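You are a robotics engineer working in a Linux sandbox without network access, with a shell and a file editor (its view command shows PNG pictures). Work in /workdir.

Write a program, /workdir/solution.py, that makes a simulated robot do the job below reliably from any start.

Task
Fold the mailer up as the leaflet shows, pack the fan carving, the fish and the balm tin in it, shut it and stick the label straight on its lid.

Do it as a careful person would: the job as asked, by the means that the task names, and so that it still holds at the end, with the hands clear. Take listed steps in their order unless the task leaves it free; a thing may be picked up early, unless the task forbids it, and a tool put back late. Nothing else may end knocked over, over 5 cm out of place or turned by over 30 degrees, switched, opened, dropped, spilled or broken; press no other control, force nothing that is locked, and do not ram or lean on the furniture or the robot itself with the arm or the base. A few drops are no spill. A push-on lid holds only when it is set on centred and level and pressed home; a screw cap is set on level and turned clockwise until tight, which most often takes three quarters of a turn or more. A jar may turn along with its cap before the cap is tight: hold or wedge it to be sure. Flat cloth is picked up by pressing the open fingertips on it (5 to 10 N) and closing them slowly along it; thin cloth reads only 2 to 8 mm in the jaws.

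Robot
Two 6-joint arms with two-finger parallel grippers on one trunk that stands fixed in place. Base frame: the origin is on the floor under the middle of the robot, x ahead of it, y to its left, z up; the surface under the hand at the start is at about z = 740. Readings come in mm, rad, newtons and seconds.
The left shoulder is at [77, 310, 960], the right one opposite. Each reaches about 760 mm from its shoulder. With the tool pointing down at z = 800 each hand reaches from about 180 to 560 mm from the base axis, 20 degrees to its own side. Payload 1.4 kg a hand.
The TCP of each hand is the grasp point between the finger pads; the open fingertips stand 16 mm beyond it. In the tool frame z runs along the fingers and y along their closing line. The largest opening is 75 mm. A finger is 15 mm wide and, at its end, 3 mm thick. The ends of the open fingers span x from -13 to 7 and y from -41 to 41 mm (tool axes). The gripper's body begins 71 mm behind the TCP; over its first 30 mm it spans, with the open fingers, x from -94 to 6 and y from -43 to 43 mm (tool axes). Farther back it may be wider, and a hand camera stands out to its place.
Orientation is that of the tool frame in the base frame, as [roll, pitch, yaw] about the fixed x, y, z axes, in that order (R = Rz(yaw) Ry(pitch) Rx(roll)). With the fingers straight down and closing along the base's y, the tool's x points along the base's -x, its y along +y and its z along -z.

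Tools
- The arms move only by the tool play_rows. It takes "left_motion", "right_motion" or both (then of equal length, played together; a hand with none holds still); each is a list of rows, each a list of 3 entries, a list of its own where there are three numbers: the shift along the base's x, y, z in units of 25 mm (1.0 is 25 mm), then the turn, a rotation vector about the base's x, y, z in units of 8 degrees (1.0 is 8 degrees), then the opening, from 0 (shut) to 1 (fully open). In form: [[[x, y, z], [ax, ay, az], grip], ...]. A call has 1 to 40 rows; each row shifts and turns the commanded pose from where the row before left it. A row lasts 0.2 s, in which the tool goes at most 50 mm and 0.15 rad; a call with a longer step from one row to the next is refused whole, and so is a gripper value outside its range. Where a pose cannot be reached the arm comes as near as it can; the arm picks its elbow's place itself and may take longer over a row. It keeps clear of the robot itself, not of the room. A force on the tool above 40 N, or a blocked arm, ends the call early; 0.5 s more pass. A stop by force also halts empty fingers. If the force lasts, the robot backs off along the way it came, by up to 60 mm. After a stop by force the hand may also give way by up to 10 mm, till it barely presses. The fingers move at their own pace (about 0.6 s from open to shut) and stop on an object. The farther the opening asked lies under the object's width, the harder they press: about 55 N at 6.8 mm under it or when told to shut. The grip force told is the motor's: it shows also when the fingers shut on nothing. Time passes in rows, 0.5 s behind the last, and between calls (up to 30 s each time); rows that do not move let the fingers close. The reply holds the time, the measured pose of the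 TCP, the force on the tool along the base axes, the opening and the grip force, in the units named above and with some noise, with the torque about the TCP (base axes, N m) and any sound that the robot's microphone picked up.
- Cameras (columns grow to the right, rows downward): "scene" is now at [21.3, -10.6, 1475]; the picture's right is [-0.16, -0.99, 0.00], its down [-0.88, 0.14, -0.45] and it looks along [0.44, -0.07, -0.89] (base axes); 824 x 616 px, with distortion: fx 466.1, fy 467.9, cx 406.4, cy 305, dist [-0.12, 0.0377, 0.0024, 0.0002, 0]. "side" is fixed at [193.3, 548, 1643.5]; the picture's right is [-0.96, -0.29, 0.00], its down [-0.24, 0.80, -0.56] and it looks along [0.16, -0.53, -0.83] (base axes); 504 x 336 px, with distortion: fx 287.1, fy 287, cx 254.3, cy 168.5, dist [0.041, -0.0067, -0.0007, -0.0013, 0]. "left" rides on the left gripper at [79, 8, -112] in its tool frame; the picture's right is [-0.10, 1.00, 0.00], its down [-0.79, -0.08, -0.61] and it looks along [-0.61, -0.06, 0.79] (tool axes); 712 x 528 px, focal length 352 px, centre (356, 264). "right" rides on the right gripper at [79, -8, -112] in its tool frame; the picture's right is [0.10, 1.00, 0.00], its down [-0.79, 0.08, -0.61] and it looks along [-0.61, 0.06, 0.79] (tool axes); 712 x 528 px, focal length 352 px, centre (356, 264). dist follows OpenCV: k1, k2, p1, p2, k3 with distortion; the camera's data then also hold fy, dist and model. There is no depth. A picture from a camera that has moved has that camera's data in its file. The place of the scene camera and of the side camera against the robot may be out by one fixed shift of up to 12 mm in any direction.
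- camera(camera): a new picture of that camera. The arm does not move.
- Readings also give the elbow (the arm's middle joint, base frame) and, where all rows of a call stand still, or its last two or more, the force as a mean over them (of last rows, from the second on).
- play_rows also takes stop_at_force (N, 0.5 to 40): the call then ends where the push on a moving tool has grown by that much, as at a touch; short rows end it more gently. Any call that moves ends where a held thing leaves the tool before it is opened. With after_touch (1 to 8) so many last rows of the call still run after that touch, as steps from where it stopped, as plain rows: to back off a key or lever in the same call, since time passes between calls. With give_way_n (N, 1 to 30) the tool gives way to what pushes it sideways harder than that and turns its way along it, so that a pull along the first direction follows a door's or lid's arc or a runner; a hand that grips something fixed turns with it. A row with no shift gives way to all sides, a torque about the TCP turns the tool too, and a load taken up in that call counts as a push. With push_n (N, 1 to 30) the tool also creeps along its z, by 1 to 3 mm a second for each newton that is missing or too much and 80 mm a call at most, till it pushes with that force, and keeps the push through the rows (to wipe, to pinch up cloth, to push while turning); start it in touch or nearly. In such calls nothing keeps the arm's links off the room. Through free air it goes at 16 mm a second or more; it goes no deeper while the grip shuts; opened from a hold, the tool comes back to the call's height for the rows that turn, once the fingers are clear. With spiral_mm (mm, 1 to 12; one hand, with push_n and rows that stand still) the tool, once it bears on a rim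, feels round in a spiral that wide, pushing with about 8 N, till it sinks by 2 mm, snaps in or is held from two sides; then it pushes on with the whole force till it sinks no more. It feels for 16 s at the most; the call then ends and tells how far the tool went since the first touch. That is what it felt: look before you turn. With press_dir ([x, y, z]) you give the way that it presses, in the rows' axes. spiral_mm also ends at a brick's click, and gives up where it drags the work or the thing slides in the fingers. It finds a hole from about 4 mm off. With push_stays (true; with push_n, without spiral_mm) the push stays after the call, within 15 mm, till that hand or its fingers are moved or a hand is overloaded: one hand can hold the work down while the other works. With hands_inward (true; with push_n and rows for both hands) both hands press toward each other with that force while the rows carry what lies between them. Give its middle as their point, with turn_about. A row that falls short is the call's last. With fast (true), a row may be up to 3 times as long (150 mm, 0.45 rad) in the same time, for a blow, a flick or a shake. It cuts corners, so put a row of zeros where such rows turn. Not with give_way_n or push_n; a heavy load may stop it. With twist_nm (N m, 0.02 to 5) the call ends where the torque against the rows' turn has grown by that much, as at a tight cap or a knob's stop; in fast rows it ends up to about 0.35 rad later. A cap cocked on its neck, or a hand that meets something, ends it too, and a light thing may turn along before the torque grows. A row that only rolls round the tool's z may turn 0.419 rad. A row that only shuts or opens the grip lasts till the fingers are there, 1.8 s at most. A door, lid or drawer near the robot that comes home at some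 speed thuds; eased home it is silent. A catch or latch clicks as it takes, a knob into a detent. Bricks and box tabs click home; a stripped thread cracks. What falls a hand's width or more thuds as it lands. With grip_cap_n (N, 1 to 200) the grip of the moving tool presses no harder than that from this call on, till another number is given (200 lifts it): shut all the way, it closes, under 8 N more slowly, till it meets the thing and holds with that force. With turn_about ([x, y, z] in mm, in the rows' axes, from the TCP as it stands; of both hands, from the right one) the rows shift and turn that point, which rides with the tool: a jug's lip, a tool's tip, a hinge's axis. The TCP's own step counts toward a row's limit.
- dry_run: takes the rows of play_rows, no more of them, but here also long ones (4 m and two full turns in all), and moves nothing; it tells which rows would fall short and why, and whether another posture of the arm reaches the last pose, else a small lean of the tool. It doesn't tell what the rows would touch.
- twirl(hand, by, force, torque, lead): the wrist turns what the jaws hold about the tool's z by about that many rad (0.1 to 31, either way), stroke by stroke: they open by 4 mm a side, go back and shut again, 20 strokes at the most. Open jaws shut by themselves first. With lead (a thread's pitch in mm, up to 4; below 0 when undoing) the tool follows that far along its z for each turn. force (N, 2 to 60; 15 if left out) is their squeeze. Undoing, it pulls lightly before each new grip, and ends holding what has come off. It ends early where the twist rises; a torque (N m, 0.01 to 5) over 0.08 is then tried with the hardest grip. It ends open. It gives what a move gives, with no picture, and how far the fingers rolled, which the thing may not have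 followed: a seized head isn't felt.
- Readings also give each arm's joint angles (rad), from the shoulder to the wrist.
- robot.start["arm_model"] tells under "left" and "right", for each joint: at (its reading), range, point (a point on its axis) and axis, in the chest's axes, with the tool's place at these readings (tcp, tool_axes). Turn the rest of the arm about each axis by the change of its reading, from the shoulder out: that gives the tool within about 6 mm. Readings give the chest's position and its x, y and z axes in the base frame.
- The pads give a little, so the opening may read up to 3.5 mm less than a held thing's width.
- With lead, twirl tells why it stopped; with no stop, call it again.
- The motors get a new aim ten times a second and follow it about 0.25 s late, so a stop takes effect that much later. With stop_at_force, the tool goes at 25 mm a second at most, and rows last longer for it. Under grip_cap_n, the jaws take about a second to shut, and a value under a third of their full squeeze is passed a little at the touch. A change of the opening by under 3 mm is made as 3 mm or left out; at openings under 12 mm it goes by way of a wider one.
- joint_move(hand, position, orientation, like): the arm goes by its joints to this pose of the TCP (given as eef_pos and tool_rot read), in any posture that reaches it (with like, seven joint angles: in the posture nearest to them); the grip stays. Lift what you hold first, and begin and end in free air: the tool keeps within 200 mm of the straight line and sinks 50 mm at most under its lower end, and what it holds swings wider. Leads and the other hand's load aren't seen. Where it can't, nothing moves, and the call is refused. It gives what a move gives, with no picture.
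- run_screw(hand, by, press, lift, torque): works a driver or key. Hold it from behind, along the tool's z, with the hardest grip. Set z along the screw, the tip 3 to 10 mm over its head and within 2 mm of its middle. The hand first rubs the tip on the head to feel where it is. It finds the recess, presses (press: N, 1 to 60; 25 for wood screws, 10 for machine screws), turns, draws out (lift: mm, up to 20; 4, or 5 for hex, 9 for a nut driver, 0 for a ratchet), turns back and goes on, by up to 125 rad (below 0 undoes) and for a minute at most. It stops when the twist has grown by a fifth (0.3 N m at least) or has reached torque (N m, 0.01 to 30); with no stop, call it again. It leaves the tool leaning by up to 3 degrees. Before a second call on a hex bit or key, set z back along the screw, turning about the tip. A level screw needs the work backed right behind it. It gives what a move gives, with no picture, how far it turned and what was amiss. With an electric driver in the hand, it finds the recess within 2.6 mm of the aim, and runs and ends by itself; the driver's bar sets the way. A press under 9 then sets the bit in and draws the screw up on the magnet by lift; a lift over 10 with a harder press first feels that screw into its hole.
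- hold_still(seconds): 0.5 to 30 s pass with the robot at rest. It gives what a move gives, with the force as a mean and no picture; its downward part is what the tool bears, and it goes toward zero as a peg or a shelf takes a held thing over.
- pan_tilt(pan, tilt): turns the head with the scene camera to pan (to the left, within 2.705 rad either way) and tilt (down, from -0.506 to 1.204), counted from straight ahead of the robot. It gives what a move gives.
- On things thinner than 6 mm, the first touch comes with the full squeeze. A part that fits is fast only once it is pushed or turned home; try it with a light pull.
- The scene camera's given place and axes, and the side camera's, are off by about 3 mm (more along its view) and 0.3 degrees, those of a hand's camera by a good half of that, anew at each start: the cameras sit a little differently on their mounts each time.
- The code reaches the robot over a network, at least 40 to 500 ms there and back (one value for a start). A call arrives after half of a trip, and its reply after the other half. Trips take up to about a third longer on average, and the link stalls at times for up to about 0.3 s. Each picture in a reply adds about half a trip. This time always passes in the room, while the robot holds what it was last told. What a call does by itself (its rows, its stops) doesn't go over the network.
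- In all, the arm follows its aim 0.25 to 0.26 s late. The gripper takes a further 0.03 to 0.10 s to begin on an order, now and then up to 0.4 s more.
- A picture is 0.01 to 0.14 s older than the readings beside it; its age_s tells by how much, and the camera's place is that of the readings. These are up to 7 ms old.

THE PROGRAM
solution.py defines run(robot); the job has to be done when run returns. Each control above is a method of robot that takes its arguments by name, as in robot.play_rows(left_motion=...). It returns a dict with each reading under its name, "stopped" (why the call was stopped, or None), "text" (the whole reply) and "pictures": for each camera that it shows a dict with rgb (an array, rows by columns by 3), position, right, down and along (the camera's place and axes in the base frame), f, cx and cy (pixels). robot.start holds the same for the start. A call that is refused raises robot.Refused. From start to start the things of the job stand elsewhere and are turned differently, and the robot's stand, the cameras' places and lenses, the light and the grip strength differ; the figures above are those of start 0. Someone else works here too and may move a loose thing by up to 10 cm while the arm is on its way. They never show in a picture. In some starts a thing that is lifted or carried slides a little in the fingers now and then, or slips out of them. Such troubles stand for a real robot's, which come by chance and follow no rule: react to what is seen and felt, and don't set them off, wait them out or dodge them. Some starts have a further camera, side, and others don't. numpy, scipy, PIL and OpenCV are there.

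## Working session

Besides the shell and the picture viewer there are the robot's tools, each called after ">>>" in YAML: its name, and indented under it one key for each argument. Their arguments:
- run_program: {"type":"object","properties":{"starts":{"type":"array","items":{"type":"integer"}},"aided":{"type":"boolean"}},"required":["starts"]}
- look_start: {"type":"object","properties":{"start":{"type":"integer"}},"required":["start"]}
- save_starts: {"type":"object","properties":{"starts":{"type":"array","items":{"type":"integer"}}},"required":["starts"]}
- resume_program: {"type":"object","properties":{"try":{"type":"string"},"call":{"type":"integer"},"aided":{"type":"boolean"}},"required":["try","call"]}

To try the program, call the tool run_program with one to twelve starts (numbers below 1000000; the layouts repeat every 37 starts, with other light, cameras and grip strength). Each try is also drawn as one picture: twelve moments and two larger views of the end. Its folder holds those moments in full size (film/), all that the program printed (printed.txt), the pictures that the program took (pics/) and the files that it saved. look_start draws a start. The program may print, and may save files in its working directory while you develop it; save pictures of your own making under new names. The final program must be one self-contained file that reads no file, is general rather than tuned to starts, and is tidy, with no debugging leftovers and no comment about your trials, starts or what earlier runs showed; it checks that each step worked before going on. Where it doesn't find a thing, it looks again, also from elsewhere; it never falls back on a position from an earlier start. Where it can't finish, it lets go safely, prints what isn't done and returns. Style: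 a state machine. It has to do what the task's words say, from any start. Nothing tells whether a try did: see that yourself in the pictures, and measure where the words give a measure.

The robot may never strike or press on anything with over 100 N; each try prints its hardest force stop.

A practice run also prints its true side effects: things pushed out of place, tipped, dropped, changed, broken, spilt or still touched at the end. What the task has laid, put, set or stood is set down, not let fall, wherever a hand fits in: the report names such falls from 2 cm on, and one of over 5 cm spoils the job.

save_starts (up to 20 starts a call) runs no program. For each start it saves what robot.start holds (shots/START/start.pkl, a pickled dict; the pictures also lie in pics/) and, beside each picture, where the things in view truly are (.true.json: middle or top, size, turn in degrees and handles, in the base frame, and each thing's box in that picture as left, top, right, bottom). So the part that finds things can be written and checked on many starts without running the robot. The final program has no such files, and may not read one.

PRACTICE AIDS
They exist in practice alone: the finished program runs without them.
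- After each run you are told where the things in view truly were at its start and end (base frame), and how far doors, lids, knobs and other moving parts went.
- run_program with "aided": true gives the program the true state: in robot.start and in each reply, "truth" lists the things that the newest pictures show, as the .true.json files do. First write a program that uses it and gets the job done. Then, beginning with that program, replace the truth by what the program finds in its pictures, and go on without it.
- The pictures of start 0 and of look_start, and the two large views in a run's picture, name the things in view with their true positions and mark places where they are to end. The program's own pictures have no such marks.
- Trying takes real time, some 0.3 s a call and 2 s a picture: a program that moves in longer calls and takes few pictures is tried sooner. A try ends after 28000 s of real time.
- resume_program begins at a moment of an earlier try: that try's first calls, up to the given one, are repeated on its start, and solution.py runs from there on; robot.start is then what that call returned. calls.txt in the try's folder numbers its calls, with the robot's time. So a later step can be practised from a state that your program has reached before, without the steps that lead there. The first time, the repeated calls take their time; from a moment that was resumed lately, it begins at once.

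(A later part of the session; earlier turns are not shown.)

```bash
cd /workdir; cat src/h_job.py
```

```text
# ---------------------------------------------------------------- what the robot knows of the work

SURVEY = [dict(u=10, w=60, z=130, heading=20, pitch=-10), dict(u=20, w=110, z=110, heading=85),
          dict(u=10, w=70, z=70, heading=100, roll=-20), dict(u=30, w=120, z=80, heading=65, pitch=20),
          dict(u=20, w=110, z=90, heading=40, roll=25), dict(u=10, w=90, z=80, roll=35),
          dict(u=30, w=50, z=70, pitch=15), dict(u=10, w=0, z=70, heading=-30, roll=-10, pitch=-15)]
# For each kind of hinge: the least angle that will do once it is creased, the usual one, and the largest.
CREASED = {'inner': (22, 30, 140), 'ear': (78, 90, 120), 'front': (19, 28, 92), 'back': (0, 41, 60),
           'outer': (19, 30, 70), 'tuck': (52, 68, 110), 'wing': (85, 100, 135), 'lid': (89, 90, 92)}


def side_hinges(hand):
    return [f'{hand.name} {part}' for part in ('outer', 'top', 'inner')]


class Bench:
    """The two hands, and the mailer's place and folds as last seen."""

    def __init__(self, robot):
        self.robot = robot
        self.left, self.right = self.hands = [Hand(robot, name, robot.start) for name in ('left', 'right')]
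        self.left.other, self.right.other = self.right, self.left
        self.box = self.lane = self.scene_pose = self.label = None
        self.folds = dict.fromkeys(PANELS, 0.0)

    def park(self):
        for hand in self.hands:
            hand.park()

    def scene(self):
        view = View(self.robot.camera(camera='scene')['pictures']['scene'])
        if self.scene_pose:
            view.place, view.axes = self.scene_pose
        return view

    def locate_blank(self):
        view = self.scene()
        rough = search_blank(view, self.box, 130, 40, cell=3.0)
        if len(settle_view(view, rough, (8, 4, 3), [30, 30, 0, 0, 0, 5])[0]) < 80:
            raise Failed('the blank is not in sight')
        place, axes = self.scene_pose
        back = axes @ view.axes.T
        self.box = Frame(*(place + back @ (rough.origin - view.place))[:2], rough.yaw + turn_of(back)[2])

    def survey(self, hand):
        """Learn an arm's errors from its camera's pictures of the blank."""
        sightings, misses, before = [], [], self.box
        for stance in SURVEY:
            hand.fly(Frame(np.clip(self.box.x, 310, 380), self.box.y), **stance)
            view = hand.look()
            hide_shut_fingers(view, hand.side)
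            carry_view(view, search_blank(view, self.box, 60, 12, blur=2), self.box)
            if len(settle_view(view, self.box, (15, 8, 4, 3), [30, 30, 30, 8, 8, 8])[0]) > 40:
                sightings.append((view, view.place, view.axes))
                misses = fit_arm(hand, sightings)
        if sum(miss < 5 for miss in misses) < 5:
            raise Failed(f'the {hand.name} hand\'s pictures of the blank do not agree')
        hand.chain.tip = FINGERTIP + np.median([see_fingertips(view) for view, _, _ in sightings], 0)
        hand.fly(self.box, u=0, w=80, z=50, gap=8)
        hand.chain.tip[2] += touch_down(hand, CARD) - CARD + 0.5
        hand.sweep([dict(z=20), dict(z=160, w=100)])
        hand.park()
        self.locate_blank()
        if not self.box.near(before, 2, 1):
            raise Failed('the blank has moved')

    def locate(self, *hands):
        """Find the mailer anew; the stances of the given hands, which are at it, go along. Gives the sight of it."""
        edges = Edges(self.scene(), self.box)
        edges.locate(self.folds)
        self.box = edges.frame
        for hand in hands:
            if not hand.frame.near(self.box, 25, 10):
                raise Failed('the mailer has moved')
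            hand.frame = self.box
        return edges

    def measure(self, *groups, hand=None):
        """Find the mailer and the angles of some groups of hinges, with the help of a hand's camera if given."""
        sights = [self.locate()]
        if hand:
            sights.append(Edges(hand.look(), self.box, 3))
            sights[1].search(self.folds, 4, 0.7, 1.2)
        self.fit(sights, groups)

    def fit(self, sights, groups, reluctance=0.5):
        for names in groups:
            choices = {name: [self.folds[name], *np.arange(0, CREASED[name.split()[-1]][2], 1.5 * len(names)**2)]
                       for name in names}
            self.folds.update(fit_hinges(sights, self.folds, choices, reluctance))

    def overviews(self):
        """Sights of the mailer with the hands clear: from the scene camera, then from each hand's camera."""
        yield Edges(self.scene(), self.box)
        for hand in self.hands:
            hand.fly(Frame(0, self.lane), u=370, w=260, z=220, heading=90, pitch=30, gap=0 if hand.has_label else 74)
            view = hand.look()
            hand.park()
            yield Edges(view, self.box)

    def reassess(self, doubtful):
        """Find the mailer by the panels that are not in doubt, then the angles of the doubtful hinges."""
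        for edges in self.overviews():
            with suppress(Failed):
                edges.locate({**self.folds, **dict.fromkeys(doubtful, np.nan)})
                self.fit([edges], [doubtful], reluctance=7)
            with suppress(Failed):
                edges.locate(self.folds)
                self.box = edges.frame
                return
        raise Failed('the mailer is not in sight')

    def creased(self, name):
        return self.folds[name] >= CREASED[name.split()[-1]][0]

    def until_creased(self, name, tries, hand=None):
        """Give out tries till a hinge is seen to stay folded far enough."""
        for attempt in tries:
            if self.creased(name):
                return
            yield attempt
            self.folds[name] = CREASED[name.split()[-1]][1]
            self.measure([name], hand=hand)
        if not self.creased(name):
            raise Failed(f'the {name} hinge does not stay folded')

    def seek(self, hand, name, ground, swing):
        """Look for a thing on a hand's side with the scene camera, then with that hand's camera."""
        region = Frame(450, self.lane + 200 * hand.side)
        spot = see_thing(self.scene(), name, region, ground, 330, swing)
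        for w, heading in (330, 0), (240, 25), (400, -15):
            if spot is None:
                hand.fly(Frame(0, self.lane), u=290, w=w, z=200, heading=heading, gap=74)
                spot = see_thing(hand.look(), name, region, ground, 330, swing)
        return spot

    def pitch_by_label(self, hand):
        """How far a hand at the blank's side has to lean back to stay clear of the label's free end."""
        if hand is self.left or self.label is None:
            return 0
        return np.clip((112 - self.box.local(self.label.origin)[0]) / 2.5, 0, 14)

    def slide_box(self, x, y):
        """Take the box by its left side to a place, and keep hold of it."""
        hold_side(self.left, self.box)
        self.box = Frame(x, y)
        self.left.carry(self.box)

    def bring_box(self, x, y):
        if not self.box.near(Frame(x, y), 18, 5):
            self.slide_box(x, y)
            leave_side(self.left)
            self.locate()

    def locked(self, hand):
        return self.folds[hand.name + ' outer'] > 83

    def check_side(self, hand, pressed=True):
        """Tells whether a side that was rolled in is seen to stay so; notes its angles if it has sprung open."""
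        outer, top, inner = side_hinges(hand)
        edges = self.locate()
        sprung = {**self.folds, outer: 50, top: 30, inner: 75}
        choices = {outer: np.arange(35 if pressed else 8, 70, 3), inner: np.arange(50, 105, 5)}
        sprung.update(fit_hinges([edges], sprung, choices))
        if not pressed or edges.score(sprung) > edges.score(self.folds) + 9:
            self.folds.update({outer: sprung[outer], top: 0, inner: sprung[top] + sprung[inner]})
        return self.locked(hand)

    def doubt_left_side(self):
        """See whether the left side has come open and let the walls fall."""
        edges = Edges(self.scene(), self.box)
        unrolled = {'front': 52, 'back': 37, 'left outer': 50, 'left top': 0, 'left inner': 100}
        self.folds = max(self.folds, {**self.folds, **unrolled}, key=lambda folds: edges.find(folds)[0])

    def spring_back(self):
        """Note the angles to which the flaps return when no hand holds them."""
        limits = {'right wing': 100} if self.locked(self.left) else {'front': 52, 'back': 37}
        self.folds.update({name: min(self.folds[name], limit) for name, limit in limits.items()})
        for hand in self.hands:
            if not self.locked(hand):
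                self.folds[hand.name + ' inner'] += self.folds[hand.name + ' top']
                self.folds[hand.name + ' top'] = 0

    def crease_inner_wall(self, hand):
        for force in self.until_creased(hand.name + ' inner', (15, 18, 12) * 2, hand):
            start_side(hand, self.box, force, self.pitch_by_label(hand))

    def fold_side(self, hand):
        outer, top, inner = side_hinges(hand)
        for _ in range(3):
            for _ in self.until_creased(outer, range(3)):
                self.crease_inner_wall(hand)
                if lift_side(hand, self.box, self.folds[outer], self.folds[inner]):
                    self.folds[inner] = min(self.folds[inner], 20 + self.folds[inner] / 2)
                else:
                    self.measure([inner], hand=hand)
            roll_side(hand, self.box, self.folds[outer], self.folds[inner])
            self.folds.update({outer: 90, top: 85, inner: 95})
            if self.check_side(hand, lock_side(hand)):
                return
        raise Failed(f'the {hand.name} side does not lock')


# ---------------------------------------------------------------- the state machine

# The hinges whose angles are in doubt when a state breaks off.
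AT_STAKE = {'raise_back': ['back'], 'raise_front': ['back'], 'pin_ears': ['back'], 'crease_tuck': ['tuck'],
            'lock_left_side': ['left outer', 'left inner'], 'lock_right_side': ['right outer', 'right inner'],
            'shut_lid': ['lid', 'tuck']}


class Job(Bench):
    """The states of the job. Each does one step, checks it, and gives the state that follows."""

    def __init__(self, robot):
        super().__init__(robot)
        self.packed, self.labelled, self.setbacks, self.broken_off = set(), False, 0, None

    def advance(self, state):
        try:
            return state()
        except (Failed, self.robot.Refused) as trouble:
            print(f'Setback in {state.__name__}: {trouble}')
            self.setbacks += 1
            if state != self.recover:
                self.broken_off = state.__name__
            return self.recover if self.setbacks < 12 else self.finish

    def find_blank(self):
        """Find the blank, and take the scene camera's sight of it as the measure of all places."""
        self.park()
        for pan, tilt in (-0.1, 1.08), (-0.4, 1.0), (0.3, 1.0):
            self.robot.pan_tilt(pan=pan, tilt=tilt)
            view = self.scene()
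            self.box = search_blank(view, Frame(350, 400 * pan), 240, 60, cell=3.0)
            if len(settle_view(view, self.box, (8, 4, 3), [30, 30, 8, 0.3, 0.3, 5])[0]) > 110:
                self.scene_pose, self.lane = (view.place, view.axes), self.box.y
                return self.survey_arms
        raise Failed('the blank is not in sight')

    def survey_arms(self):
        for hand in self.hands:
            if not hand.surveyed:
                self.survey(hand)
                hand.surveyed = True
        self.label = self.seek(self.right, 'label', FEEDER, 45)
        self.park()
        return self.square_blank

    def square_blank(self):
        """Lay the blank square to the robot, where both hands reach all its flaps."""
        goal = Frame(np.clip(self.box.x, 303, 345), self.lane + 5)
        for _ in range(4):
            if not self.box.near(goal, 15, 5):
                drag(self.hands, self.box, goal)
                self.box = goal
                self.locate()
        if not self.box.near(goal, 30, 10):
            raise Failed('the blank does not slide')
        return self.crease_flaps

    def crease_flaps(self):
        """Crease the inner wall and the ears of each side while the other hand holds the blank down."""
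        for hand in self.right, self.left:
            holder = hand.other
            inner, front, back = (f'{hand.name} {flap}' for flap in ('inner', 'front ear', 'back ear'))
            if all(map(self.creased, (inner, front, back))):
                continue
            hand.fly(self.box, u=0, w=200, z=110)
            holder.fly(self.box, u=-15, w=48, z=90, heading=85, pitch=30, gap=74)
            press_down(holder, 20, (0, -4))
            self.locate()
            self.crease_inner_wall(hand)
            for _ in self.until_creased(front, range(4), hand):
                crease_ear(hand, self.box, -84, self.folds[front])
            hand.go(u=0, w=170, z=105, pitch=0)
            holder.sweep([dict(push=NO_PUSH), dict(z=20), dict(u=45)])
            press_down(holder, 20, (0, -4))
            self.locate()
            for _ in self.until_creased(back, range(4), hand):
                crease_ear(hand, self.box, 88, self.folds[back])
            holder.sweep([dict(push=NO_PUSH), dict(z=90), dict(w=120), dict(w=180, z=130, heading=20, pitch=0)])
        return self.raise_back

    def raise_back(self):
        """Lift the back wall by its left ear, and hand it over to the right hand."""
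        left, right, wall = self.left, self.right, self.folds['back']
        self.locate()
        grip_back_ear(left, self.box, wall, max(6, wall - 30))
        turn_back_wall(left, (wall, 0), (max(wall, 20), 2))
        self.box = Frame(np.clip(self.box.x, 345, 374), self.lane + 10)
        left.carry(self.box)
        turn_back_wall(left, (max(wall, 20), 2), (42, 1))
        self.folds['back'] = 41
        self.locate()
        grip_back_ear(right, self.box, 41, 3)
        leave_back_ear(left)
        self.box = Frame(378, self.lane + 20)
        right.carry(self.box)
        right.sweep([dict(push=(5, 0, 0))] * 4 + [dict(push=NO_PUSH)])
        return self.raise_front

    def raise_front(self):
        self.locate()
        self.left.fly(self.box, u=-102, w=60, z=100, heading=90, pitch=16, gap=30)
        if self.folds['front']:
            self.measure(['front'], hand=self.left)
        for _ in self.until_creased('front', range(3), self.left):
            tip_box(self.right)
        self.right.go(push=(-2, 0, -8), speed=3, **on_back_ear(45, 7))
        self.folds['back'] = 45
        self.locate(self.left)
        raise_front_wall(self.left, self.folds['front'])
        self.folds['front'] = 88
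        return self.pin_ears

    def pin_ears(self):
        """Take both right ears in the right hand, which so holds the front and the back wall upright."""
        left, right, ear = self.left, self.right, 'right front ear'
        skew = fit_hinges([self.locate(right)], self.folds, {ear: np.arange(82, 101, 0.5)}, 0)[ear] - 91.2
        right.go(push=NO_PUSH)
        for further in 0, 2.3, -2.3, 4.5, -4.5, 1, -1:
            turn_back_wall(right, (self.folds['back'], 0), (70, 0))
            self.folds['back'] = 89
            if pin_front_ear(right, -skew / 3 - further * np.sign(skew)):
                left.go(gap=24, settle=2)
                self.measure(['front'], hand=left)
                if self.folds['front'] > 85:
                    break
                left.go(gap=0)
            release_back_wall(right)
            self.folds.update(front=88, back=37)
            self.locate(right)
            right.go(settle=1)
            pinch(right, 'back ear')
        else:
            raise Failed('the front ear does not go between the fingers')
        left.go(gap=40)
        left.sweep([dict(z=110), dict(w=150, z=130, gap=0)])
        self.fit([self.locate()], [['front']], reluctance=7)
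        if self.folds['front'] < 80:
            raise Failed('the front wall does not stand')
        return self.lock_left_side

    def lock_left_side(self):
        self.fold_side(self.left)
        self.folds.update(front=89.5, back=89.5)
        self.right.go(gap=16, push=NO_PUSH)
        self.right.sweep([dict(u=20, z=90, pitch=42), dict(u=-15, w=200, z=150, pitch=12)])
        return self.lock_right_side

    def lock_right_side(self):
        if not self.check_side(self.left):
            raise Failed('the left side has come open')
        self.slide_box(378, self.lane + 90)
        self.left.go(push=(0, 0, -10))
        self.locate()
        self.fold_side(self.right)
        self.right.park()
        leave_side(self.left)
        return self.pack

    def pack(self):
        if not self.check_side(self.right):
            raise Failed('the right side has come open')
        self.bring_box(350, max(self.lane + 20, -110))
        self.park()
        spots = {name: self.seek(self.left, name, BOARD, 180) for name in GOODS if name not in self.packed}
        for name, spot in spots.items():
            if spot is None:
                raise Failed(f'the {name} is not in sight')
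            if not self.holds(spot):
                self.fetch(name, spot)
            self.packed.add(name)
        return self.check_packing

    def holds(self, spot):
        return all(np.abs(self.box.local(spot.origin)[:2]) < (HALF_DEPTH, EAR_HINGE))

    def fetch(self, name, spot):
        """Take a thing that was seen at a frame, after a closer look, and lay it in the box."""
        hand = self.left
        for _ in range(4):
            flip = (spot.yaw + 25) % 180 - 25 - spot.yaw
            hold = GOODS[name][1] * cos(flip)
            hover(hand, name, spot.moved(0, 0, flip))
            seen = see_thing(hand.look(), name, spot, BOARD, 120, 20)
            if seen and seen.near(spot, 25, 15):
                straddle(hand, seen.moved(0, 0, flip), hold)
                spot, seen = seen, see_thing(hand.look(), name, seen, BOARD, 120, 20) or seen
                if seen.near(spot, 12, 10):
                    pick(hand, name)
                    self.locate()
                    return lay(hand, name, self.box, hold)
            if seen is None:
                break
            spot = seen
        raise Failed(f'the {name} is not where it was')

    def check_packing(self):
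        self.park()
        view = self.locate().view
        for name in GOODS:
            spot = see_thing(view, name, self.box.moved(80, 150, 0), CARD, 330, 180)
            if spot and not self.holds(spot):
                self.packed.remove(name)
                raise Failed(f'the {name} is not in the box')
        self.bring_box(352, np.clip(self.lane + 60, -45, 20))
        return self.crease_tuck

    def crease_tuck(self):
        """Crease the tuck flap while the left hand holds the lid."""
        left, right = self.left, self.right
        hold_lid(left, self.box)
        left.go(push=(-2, 0, -5))
        self.locate()
        for _ in self.until_creased('tuck', range(3)):
            if self.folds['tuck'] < 25:
                start_tuck(right, self.box)
                self.folds['tuck'] = 35
                self.locate()
            fold_tuck(right, self.box, 0, 127, w=16, force=6)
            right.go(settle=5)
            leave_tuck(right)
        return self.crease_wings

    def crease_wings(self):
        """Crease the right wing, and hold the lid by it for the left one."""
        left, right = self.left, self.right
        fold_wing(right, self.box)
        self.folds['right wing'] = 175
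        right.go(push=(-1, 0, -9))
        if not left.parked:
            left.go(gap=30, push=NO_PUSH)
            left.go(w=190, z=165)
        self.locate()
        fold_wing(left, self.box)
        left.go(settle=3)
        for hand in self.hands:
            leave_wing(hand)
            self.folds[hand.name + ' wing'] = CREASED['wing'][1]
        self.locate()
        return self.shut_lid

    def shut_lid(self):
        right, lid = self.right, self.folds['lid']
        if lid < 60:
            fold_tuck(right, self.box, lid, 110, w=5, force=3)
            lower_lid(right, lid)
        for w in 5, -20, 25, 5:
            if right.parked:
                right.fly(self.box, u=-10, w=w, z=170, heading=90, pitch=42, gap=70, finger=OUTER)
            press_lid(right)
            self.park()
            self.folds.update(lid=90, tuck=90)
            self.measure(['lid'])
            if self.creased('lid'):
                return self.fetch_label
            if self.folds['lid'] < 60:
                break
        raise Failed('the lid does not stay shut')

    def fetch_label(self):
        right = self.right
        label = self.seek(right, 'label', FEEDER, 45)
        if label is None:
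            raise Failed('the label is not in sight')
        if self.holds(label):
            reach_label(self.left, label)
            return self.press_label
        right.fly(label, u=-70, w=0, z=120, heading=90, roll=-55, gap=16)
        label = see_label_closely(right.look(), label)
        if label is None:
            raise Failed('the label is not where it was')
        take_label(right, label)
        return self.stick_label

    def stick_label(self):
        """See how the label hangs in the fingers, and lay it straight on the lid."""
        left, right = self.left, self.right
        self.locate()
        spot = self.box.moved(*LABEL_PLACE)
        right.fly(spot, u=-15, w=0, z=165, heading=90, roll=-60)
        hanging = spot.moved(12, 0, 0).sloped(146, 33)
        label = (see_thing(self.scene(), 'label', hanging, 0, 20, 20)
                 or see_thing(right.look(), 'label', hanging, 0, 20, 20))
        if label is None:
            right.has_label = False
            raise Failed('the label is not in the fingers')
        lay_label(right, spot.moved(0, 0, hanging.yaw - label.yaw).moved(0, -hanging.local(label.origin)[1], 0))
        reach_label(left, spot)
        free_label(right)
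        right.park()
        return self.press_label

    def press_label(self):
        rub_label(self.left)
        self.park()
        label = see_thing(self.locate().view, 'label', self.box, LID_TOP, 70, 30)
        if label is None:
            raise Failed('the label is not on the lid')
        self.labelled = label.near(self.box.moved(*LABEL_PLACE), 20, 8)
        return self.finish

    def recover(self):
        """Clear the hands, see how far the mailer is folded, and go on from there."""
        for hand in self.hands:
            if not hand.parked:
                let_go(hand)
        self.park()
        if not self.scene_pose:
            return self.find_blank
        if not self.right.surveyed:
            self.locate_blank()
            return self.survey_arms
        if self.locked(self.left) and self.broken_off.startswith('lock'):
            self.doubt_left_side()
        self.spring_back()
        self.reassess(AT_STAKE.get(self.broken_off, []))
        self.spring_back()
        if not self.locked(self.left):
            return self.square_blank if self.broken_off in ('square_blank', 'crease_flaps') else self.raise_back
        for done, state in ((self.locked(self.right), self.lock_right_side), (len(self.packed) == len(GOODS), self.pack),
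                            (self.folds['tuck'] > 25, self.check_packing), (self.creased('right wing'), self.crease_tuck),
                            (self.creased('left wing'), self.crease_wings), (self.creased('lid'), self.shut_lid)):
            if not done:
                return state
        return self.stick_label if self.right.has_label else self.fetch_label

    def finish(self):
        for hand in self.hands:
            if not hand.parked:
                with suppress(Failed, self.robot.Refused):
                    let_go(hand)
                    hand.park()
        steps = {'folding the mailer': all(map(self.locked, self.hands)),
                 **{f'packing the {name}': name in self.packed for name in GOODS},
                 'shutting the lid': self.creased('lid'), 'sticking the label on straight': self.labelled}
        undone = [step for step, done in steps.items() if not done]
        print('Not done: ' + ', '.join(undone) if undone else 'The mailer is packed, shut and labelled.')


def run(robot):
    job = Job(robot)
    state = job.find_blank
    while state:
        state = job.advance(state)
```

```bash
cd /workdir; cat src/a_geom.py src/b_arm.py
```

```text
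"""Fold a roll-end mailer, pack three goods in it, shut it and label it.

Lengths are in mm, angles in degrees, forces in newtons. Heights count from the table top.
The mailer's frame has its origin in the middle of its floor, u toward the lid, v to the left.
"""
import re
from contextlib import suppress
from copy import copy
from itertools import product

import cv2
import numpy as np
from scipy.optimize import least_squares
from scipy.spatial import cKDTree
from scipy.spatial.transform import Rotation
from scipy.special import erf

TABLE = 740.0
CARD = 2.8


class Failed(Exception):
    """A step did not have its effect."""


# ---------------------------------------------------------------- geometry

def turn(vector):
    """Rotation matrix of a rotation vector in degrees."""
    return cv2.Rodrigues(np.radians(np.asarray(vector, float)))[0]


def turn_of(matrix):
    """Rotation vector in degrees of a rotation matrix."""
    return np.degrees(Rotation.from_matrix(matrix).as_rotvec())


def sin(angle):
    return np.sin(np.radians(angle))


def cos(angle):
    return np.cos(np.radians(angle))


def unit(vectors):
    return vectors / (np.linalg.norm(vectors, axis=-1, keepdims=True) + 1e-12)


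def shade_of(rgb):
    return np.log(rgb[..., :2].astype(np.float32).mean(-1) + 8)


class Frame:
    """A place and a turn on the table."""

    def __init__(self, x=0.0, y=0.0, yaw=0.0):
        self.x, self.y, self.yaw = x, y, yaw
        self.origin = np.array([x, y, TABLE])
        self.axes = turn([0, 0, yaw])

    def world(self, points):
        return np.asarray(points, float) @ self.axes.T + self.origin

    def local(self, points):
        return (np.asarray(points, float) - self.origin) @ self.axes

    def moved(self, du, dv, dyaw):
        frame = Frame(*self.world([du, dv, 0])[:2], self.yaw + dyaw)
        frame.origin, frame.axes = self.world([du, dv, 0]), self.axes @ turn([0, 0, dyaw])
        return frame

    def toward(self, other, share):
        return Frame(*[a + (b - a) * share for a, b in zip((self.x, self.y, self.yaw), (other.x, other.y, other.yaw))])

    def sloped(self, height, angle):
        """This frame raised off the table, with u running downhill."""
        frame = copy(self)
        frame.origin, frame.axes = self.world([0, 0, height]), self.axes @ turn([0, angle, 0])
        return frame

    def near(self, other, distance, angle):
        return np.linalg.norm(self.origin - other.origin) < distance and abs(self.yaw - other.yaw) < angle


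class View:
    """A picture with its camera."""

    def __init__(self, picture):
        self.rgb = picture['rgb']
        self.place = np.array(picture['position'], float)
        left, _, right = np.linalg.svd(np.c_[picture['right'], picture['down'], picture['along']])
        self.axes = left @ right
        self.lens = np.array([[picture['f'], 0, picture['cx']],
                              [0, picture.get('fy', picture['f']), picture['cy']], [0, 0, 1.0]])
        self.dist = np.array(picture.get('dist', np.zeros(5)), float)
        self.shade = shade_of(self.rgb)

    def project(self, points):
        seen = (np.asarray(points, float) - self.place) @ self.axes
        depth = np.maximum(seen[..., 2], 1e-3)
        x, y = seen[..., 0] / depth, seen[..., 1] / depth
        k1, k2, p1, p2, k3 = self.dist
        r = np.minimum(x * x + y * y, 4)
        radial = 1 + r * (k1 + r * (k2 + r * k3))
        bent = np.stack([x * radial + 2 * p1 * x * y + p2 * (r + 2 * x * x),
                         y * radial + p1 * (r + 2 * y * y) + 2 * p2 * x * y], -1)
        return bent * self.lens[[0, 1], [0, 1]] + self.lens[:2, 2]

    def read(self, image, points):
        """Values of a float image at points in space; NaN outside the picture."""
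        pixels = np.clip(self.project(points), -1e4, 1e4).astype(np.float32)
        flat = pixels.reshape(len(pixels), -1, 2)
        values = cv2.remap(image, flat[..., 0], flat[..., 1], cv2.INTER_LINEAR,
                           borderValue=(np.nan,) * 4)
        return values.reshape(pixels.shape[:-1] + image.shape[2:])

    def plan(self, image, frame, half, cell, height):
        """The image laid on a level square round a frame: rows run along u, columns along v."""
        steps = np.arange(-half, half + cell / 2, cell)
        grid = np.stack(np.meshgrid(steps, steps, [height], indexing='ij'), -1)[:, :, 0]
        return self.read(image, frame.world(grid))


# ---------------------------------------------------------------- arms

DOWN = np.diag([-1.0, 1, -1])
FLANGE = np.array([[0, 0, 1.0], [0, 1, 0], [-1, 0, 0]])
WRIST_TO_TCP = np.array([166.3, 0, -44])
FINGERTIP = np.array([-2, 0, 16.0])
FINGERTIP_HALF_WIDTH = 7.5
LOWEST = np.array([-147, -88, -88, -88, -88, -118.0])
HIGHEST = np.array([147, 118, 85, 88, 88, 118.0])
STRETCHED = -55
FRICTION_LAG = np.array([0.06, 0.2, 0.18, 0.55, 0.52, 0.55])
ROWS_LATE = np.array([0, 0, 0, 0.45, 0.45, 0.45])
STIFFNESS = np.radians([350, 350, 400, 30, 22, 20]) * 1000
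WIDEST = 75.0
INNER, MIDDLE, OUTER = 1, 0, -1


class Chain:
    """Kinematics of one arm, with the joint offsets and the base shift that its readings lack."""

    def __init__(self, side):
        self.base = np.array([60, 300.0 * side, 960])
        self.offsets, self.shift, self.tip = np.zeros(6), np.zeros(3), FINGERTIP.copy()

    def links(self, joints):
        """Joint places, joint axes, TCP and tool axes as the robot reckons them."""
        place, axes, places, spins = self.base, np.eye(3), [], []
        reaches = (0, 0, 0), (20, 0, 0), (0, 0, 264), (245, 0, 60), (74, 0, 0), (0, 0, 0)
        for reach, axis, angle in zip(reaches, (2, 1, 1, 1, 2, 0), joints):
            place = place + axes @ reach
            places.append(place)
            spins.append(axes[:, axis])
            axes = axes @ turn(np.eye(3)[axis] * angle)
        return np.array(places), np.array(spins), place + axes @ WRIST_TO_TCP, axes @ FLANGE

    def solve(self, tcp, axes):
        """Joint angles for a TCP pose as the robot reckons it."""
        last = axes @ FLANGE.T
        wrist = tcp - last @ WRIST_TO_TCP - self.base
        swing = np.arctan2(wrist[1], wrist[0])
        m = turn([0, 0, -np.degrees(swing)]) @ last
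        dip = (np.arctan2(-m[2, 0], m[0, 0]) + 2) % (2 * np.pi) - 2
        out, up = np.hypot(*wrist[:2]) - 20 - 74 * np.cos(dip), wrist[2] + 74 * np.sin(dip)
        upper, fore = 264, np.hypot(245, 60)
        bend = np.arccos(np.clip((out**2 + up**2 - upper**2 - fore**2) / (2 * upper * fore), -1, 1))
        shoulder = np.arctan2(out, up) - np.arctan2(fore * np.sin(bend), upper + fore * np.cos(bend))
        elbow = bend - np.arctan2(245, 60)
        return np.degrees([swing, shoulder, elbow, dip - shoulder - elbow,
                           np.arcsin(np.clip(m[1, 0], -1, 1)), np.arctan2(-m[1, 2], m[1, 1])])

    def true_tcp(self, joints):
        tcp, axes = self.links(joints + self.offsets)[2:]
        return tcp + self.shift, axes

    def joints_for(self, tip, axes):
        return self.solve(tip - axes @ self.tip - self.shift, axes) - self.offsets

    def leaned(self, joints, angle):
        """Joints that keep the fingertips where they are, with the wrist tipped away from the trunk."""
        tcp, axes = self.true_tcp(joints)
        return self.joints_for(tcp + axes @ self.tip, turn([0, angle, 0]) @ axes)

    def give(self, joints, force):
        """How far the soft joints yield when the fingertips push with a force."""
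        places, spins, tcp, axes = self.links(joints)
        return np.cross(spins, tcp + axes @ self.tip - places) @ force / STIFFNESS


def rows_for(plans, lean):
    """The rows that play the steps of one hand or of both."""
    rows = {hand.name + '_motion': [] for hand in plans}
    for strides in zip(*[hand.strides(steps, lean) for hand, steps in plans.items()]):
        parts = 1 + int(max(max(np.linalg.norm(shift) / 49, np.linalg.norm(spin) / 8.4) for shift, spin, _ in strides))
        for own, (shift, spin, grip) in zip(rows.values(), strides):
            own += [[list(shift / parts / 25), list(spin / parts / 8), grip]] * parts
    return rows


class Hand:
    """One arm, moved by stances. A stance is given in a frame, alike for both hands:

    u, w, z  the working point; w counts toward the hand's own side
    finger   which point that is: the INNER or OUTER finger's tip, or the MIDDLE between them
    heading  turn from +u toward the other hand's side
    roll     lean of the fingers toward the inner finger
    pitch    lean of the fingers toward the heading
    gap      opening
    push     force (u, w, z) that the working point is to exert
    """

    KEYS = 'u', 'w', 'z', 'finger', 'heading', 'roll', 'pitch', 'gap', 'push'
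    PLAIN = dict(finger=MIDDLE, heading=0, roll=0, pitch=0, gap=0, push=np.zeros(3))

    def __init__(self, robot, name, reply):
        self.robot, self.name = robot, name
        self.side = 1 if name == 'left' else -1
        self.mirror = np.array([1, self.side, 1])
        self.chain = Chain(self.side)
        self.frame, self.stance, self.other, self.clicks = Frame(), None, None, 0
        self.parked = self.laden = self.has_label = self.surveyed = False
        self.take(reply)
        self.rest_here()
        self.asked_gap, self.asked_force = min(self.gap, WIDEST), np.zeros(3)

    def take(self, reply):
        """Note the readings of a reply."""
        self.reply = reply
        self.tcp = np.array(reply[self.name + '_eef_pos'], float)
        self.axes = Rotation.from_euler('xyz', reply[self.name + '_tool_rot']).as_matrix()
        self.joints = self.chain.solve(self.tcp, self.axes)
        self.gap, self.squeeze = reply[self.name + '_finger_gap'], reply[self.name + '_finger_force']
        self.force = np.array(reply[self.name + '_wrist_force'], float)

    def rest_here(self):
        """Take the reading for the robot's command, till a flight through free air shows how far off that is."""
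        self.command, self.wanted, self.lead, self.unsure = (self.tcp, self.axes), self.joints, np.zeros(6), True

    def to_finger(self, axes, finger, gap):
        """From the middle of the fingertips to the working point, at the height of its lower corner."""
        return axes[:, 1] * -self.side * finger * gap / 2 - [0, 0, FINGERTIP_HALF_WIDTH * abs(axes[2, 0])]

    def joints_at(self, frame, stance):
        """Joints for a stance; the tool leans away from it where a joint would meet its limit."""
        axes = (frame.axes @ turn([0, 0, -self.side * stance['heading']])
                @ turn([-self.side * stance['roll'], 0, 0]) @ turn([0, -stance['pitch'], 0]) @ DOWN)
        point = frame.world(self.mirror * [stance['u'], stance['w'], stance['z']])
        low, high = LOWEST + 3 - np.minimum(self.chain.offsets, 0), HIGHEST - 3 - np.maximum(self.chain.offsets, 0)
        for _ in range(80):
            joints = self.chain.joints_for(point - self.to_finger(axes, stance['finger'], stance['gap']), axes)
            excess = (joints - np.clip(joints, low, high))[3:]
            excess[0] += np.clip(0.2 * (np.clip(joints[2], STRETCHED, high[2]) - joints[2]), -2, 2)
            if np.abs(excess).max() < 0.05:
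                break
            axes = turn(-0.7 * excess @ self.chain.links(joints)[1][3:]) @ axes
        return joints

    def step(self, frame, stance):
        return self.joints_at(frame, stance), stance['gap'], frame.axes @ (self.mirror * stance['push'])

    def where(self):
        """Where the working point has got to, as (u, w, z)."""
        tcp, axes = self.chain.true_tcp(self.joints)
        point = tcp + axes @ self.chain.tip + self.to_finger(axes, self.stance['finger'], self.gap)
        return self.frame.local(point) * self.mirror

    def miss(self):
        return self.where() - [self.stance[key] for key in 'uwz']

    def strides(self, steps, lean):
        """Shift, turn and grip for each (joints, gap, force) step, leading by friction, lateness and give."""
        if lean:
            steps = [(self.chain.leaned(joints, lean), gap, force) for joints, gap, force in steps]
        for (joints, self.asked_gap, self.asked_force), (coming, _, _) in zip(steps, steps[1:] + steps[-1:]):
            self.lead = np.clip(self.lead + 8 * (joints - self.wanted), -FRICTION_LAG, FRICTION_LAG)
            self.wanted, self.parked = joints, False
            led = joints + self.lead + ROWS_LATE * (coming - joints) + self.chain.give(joints, self.asked_force)
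            old, self.command = self.command, self.chain.links(np.clip(led, LOWEST + 0.5, HIGHEST - 0.5))[2:]
            yield (self.command[0] - old[0], turn_of(self.command[1] @ old[1].T),
                   float(np.clip(self.asked_gap / WIDEST, 0, 1)))

    def can_play(self, plans, lean=0):
        rows = rows_for({copy(hand): steps for hand, steps in plans.items()}, lean)
        return 'short by' not in self.robot.dry_run(**rows)['text']

    def reaches(self, **change):
        return self.can_play({self: [self.step(self.frame, {**self.stance, **change})]})

    def play(self, steps, other_steps=(), **options):
        """Run steps, with as many of the other hand if given; the wrists lean away from the trunk if they must."""
        other = self.other
        while steps:
            plans = {hand: own[:30] for hand, own in ((self, steps), (other, other_steps)) if own}
            lean = next((lean for lean in (0, 3, 6, 10, 15) if self.can_play(plans, lean)), None)
            if lean is None:
                raise Failed(f'a move is out of the {self.name} arm\'s reach')
            reply = self.robot.play_rows(**rows_for(plans, lean), **options)
            self.clicks += (reply.get('heard') or '').count('click')
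            stop, done = reply['stopped'], 30
            for hand in self, other:
                hand.take(reply)
                if stop:
                    hand.rest_here()
            if stop:
                # A flap that parts from the fingers stops a call just as a lost load does.
                if 'left the tool' not in stop or any(hand.laden and hand.name + ' hand' in stop
                                                      for hand in (self, other)):
                    raise Failed(stop)
                done = min(int(re.search(r'row (\d+)|$', stop)[1] or 1), len(steps) - 1)
                if other.asked_force.any() and not other_steps:
                    other.play([(other.joints, other.asked_gap, other.asked_force * share) for share in (0.3, 0.6, 1)])
            steps, other_steps = steps[done:], other_steps[done:]

    def sweep(self, changes, speed=25, settle=0, **options):
        """Go straight from stance to stance, each given by what changes; speed in mm a row."""
        steps, old = [], self.stance
        for change in changes:
            new = {**old, **change}
            way = np.linalg.norm([new[key] - old[key] for key in 'uwz'])
            swing = np.linalg.norm([new[key] - old[key] for key in ('heading', 'roll', 'pitch')])
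            jaws = abs(new['gap'] * new['finger'] - old['gap'] * old['finger'])
            count = int(np.ceil(max(max(way, 3 * swing) / change.get('speed', speed), swing / 7, jaws / 12, 1)))
            for share in np.arange(1, count + 1) / count:
                stance = {key: np.multiply(old[key], 1 - share) + np.multiply(new[key], share)
                          for key in self.KEYS}
                steps.append(self.step(self.frame, stance))
            old = new
        self.play(steps + steps[-1:] * settle, **options)
        self.stance = {key: old[key] for key in self.KEYS}

    def go(self, speed=25, settle=0, **change):
        self.sweep([change], speed, settle)

    def fly(self, frame, **stance):
        """Go by the joints, through free air, to a stance in a frame."""
        stance = {**self.PLAIN, **stance}
        start, way = self.wanted, self.joints_at(frame, stance) - self.wanted
        count = int(np.abs(way * [1.6, 1.6, 1.6, 1, 1, 1]).max() / 7) + 1
        shares = np.r_[np.arange(1, count), count - 0.3, count] / count
        self.play([(start + way * share, stance['gap'], np.zeros(3)) for share in shares])
        self.frame, self.stance = frame, stance
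        if self.unsure and np.linalg.norm(self.tcp - self.chain.links(self.wanted)[2]) > 3.5:
            self.command = self.chain.links(self.joints + self.lead)[2:]
            self.go(settle=1)
        self.unsure = False

    def refer(self, frame):
        """Give the present stance in another frame."""
        point = self.frame.world(self.mirror * [self.stance[key] for key in 'uwz'])
        u, w, _ = frame.local(point) * self.mirror
        heading = self.stance['heading'] + self.side * ((frame.yaw - self.frame.yaw + 180) % 360 - 180)
        self.frame, self.stance = frame, dict(self.stance, u=u, w=w, heading=heading)

    def carry(self, frame, both=False, speed=12):
        """Keep the stance, or those of both hands, while its frame moves to another place."""
        count = int(np.linalg.norm([*(frame.origin - self.frame.origin), 3 * (frame.yaw - self.frame.yaw)]) / speed) + 1
        frames = [self.frame.toward(frame, share) for share in np.arange(1, count + 1) / count]
        hands = (self, self.other)[:1 + both]
        self.play(*[[hand.step(each, hand.stance) for each in frames] for hand in hands])
        for hand in hands:
            hand.frame = frame

    def park(self):
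        if not self.parked:
            self.fly(Frame(), u=300, w=450, z=180, heading=-20, gap=self.asked_gap)
            self.parked = True

    def take_stance(self):
        """Make the pose that the hand has got to its stance."""
        angles = Rotation.from_matrix(self.chain.true_tcp(self.joints)[1] @ DOWN).as_euler('ZXY', degrees=True)
        heading, roll, pitch = -angles * [self.side, self.side, 1]
        self.frame, self.stance = Frame(), dict(self.PLAIN, heading=heading, roll=roll, pitch=pitch, gap=self.gap)
        self.stance.update(zip('uwz', self.where()))

    def look(self):
        """A picture of the hand's camera, placed where it truly is."""
        view = View(self.robot.camera(camera=self.name)['pictures'][self.name])
        view.mount = self.axes.T @ (view.place - self.tcp), self.axes.T @ view.axes
        view.joints = self.joints
        self.place_view(view)
        return view

    def place_view(self, view):
        tcp, axes = self.chain.true_tcp(view.joints)
        view.place, view.axes = tcp + axes @ view.mount[0], axes @ view.mount[1]
```

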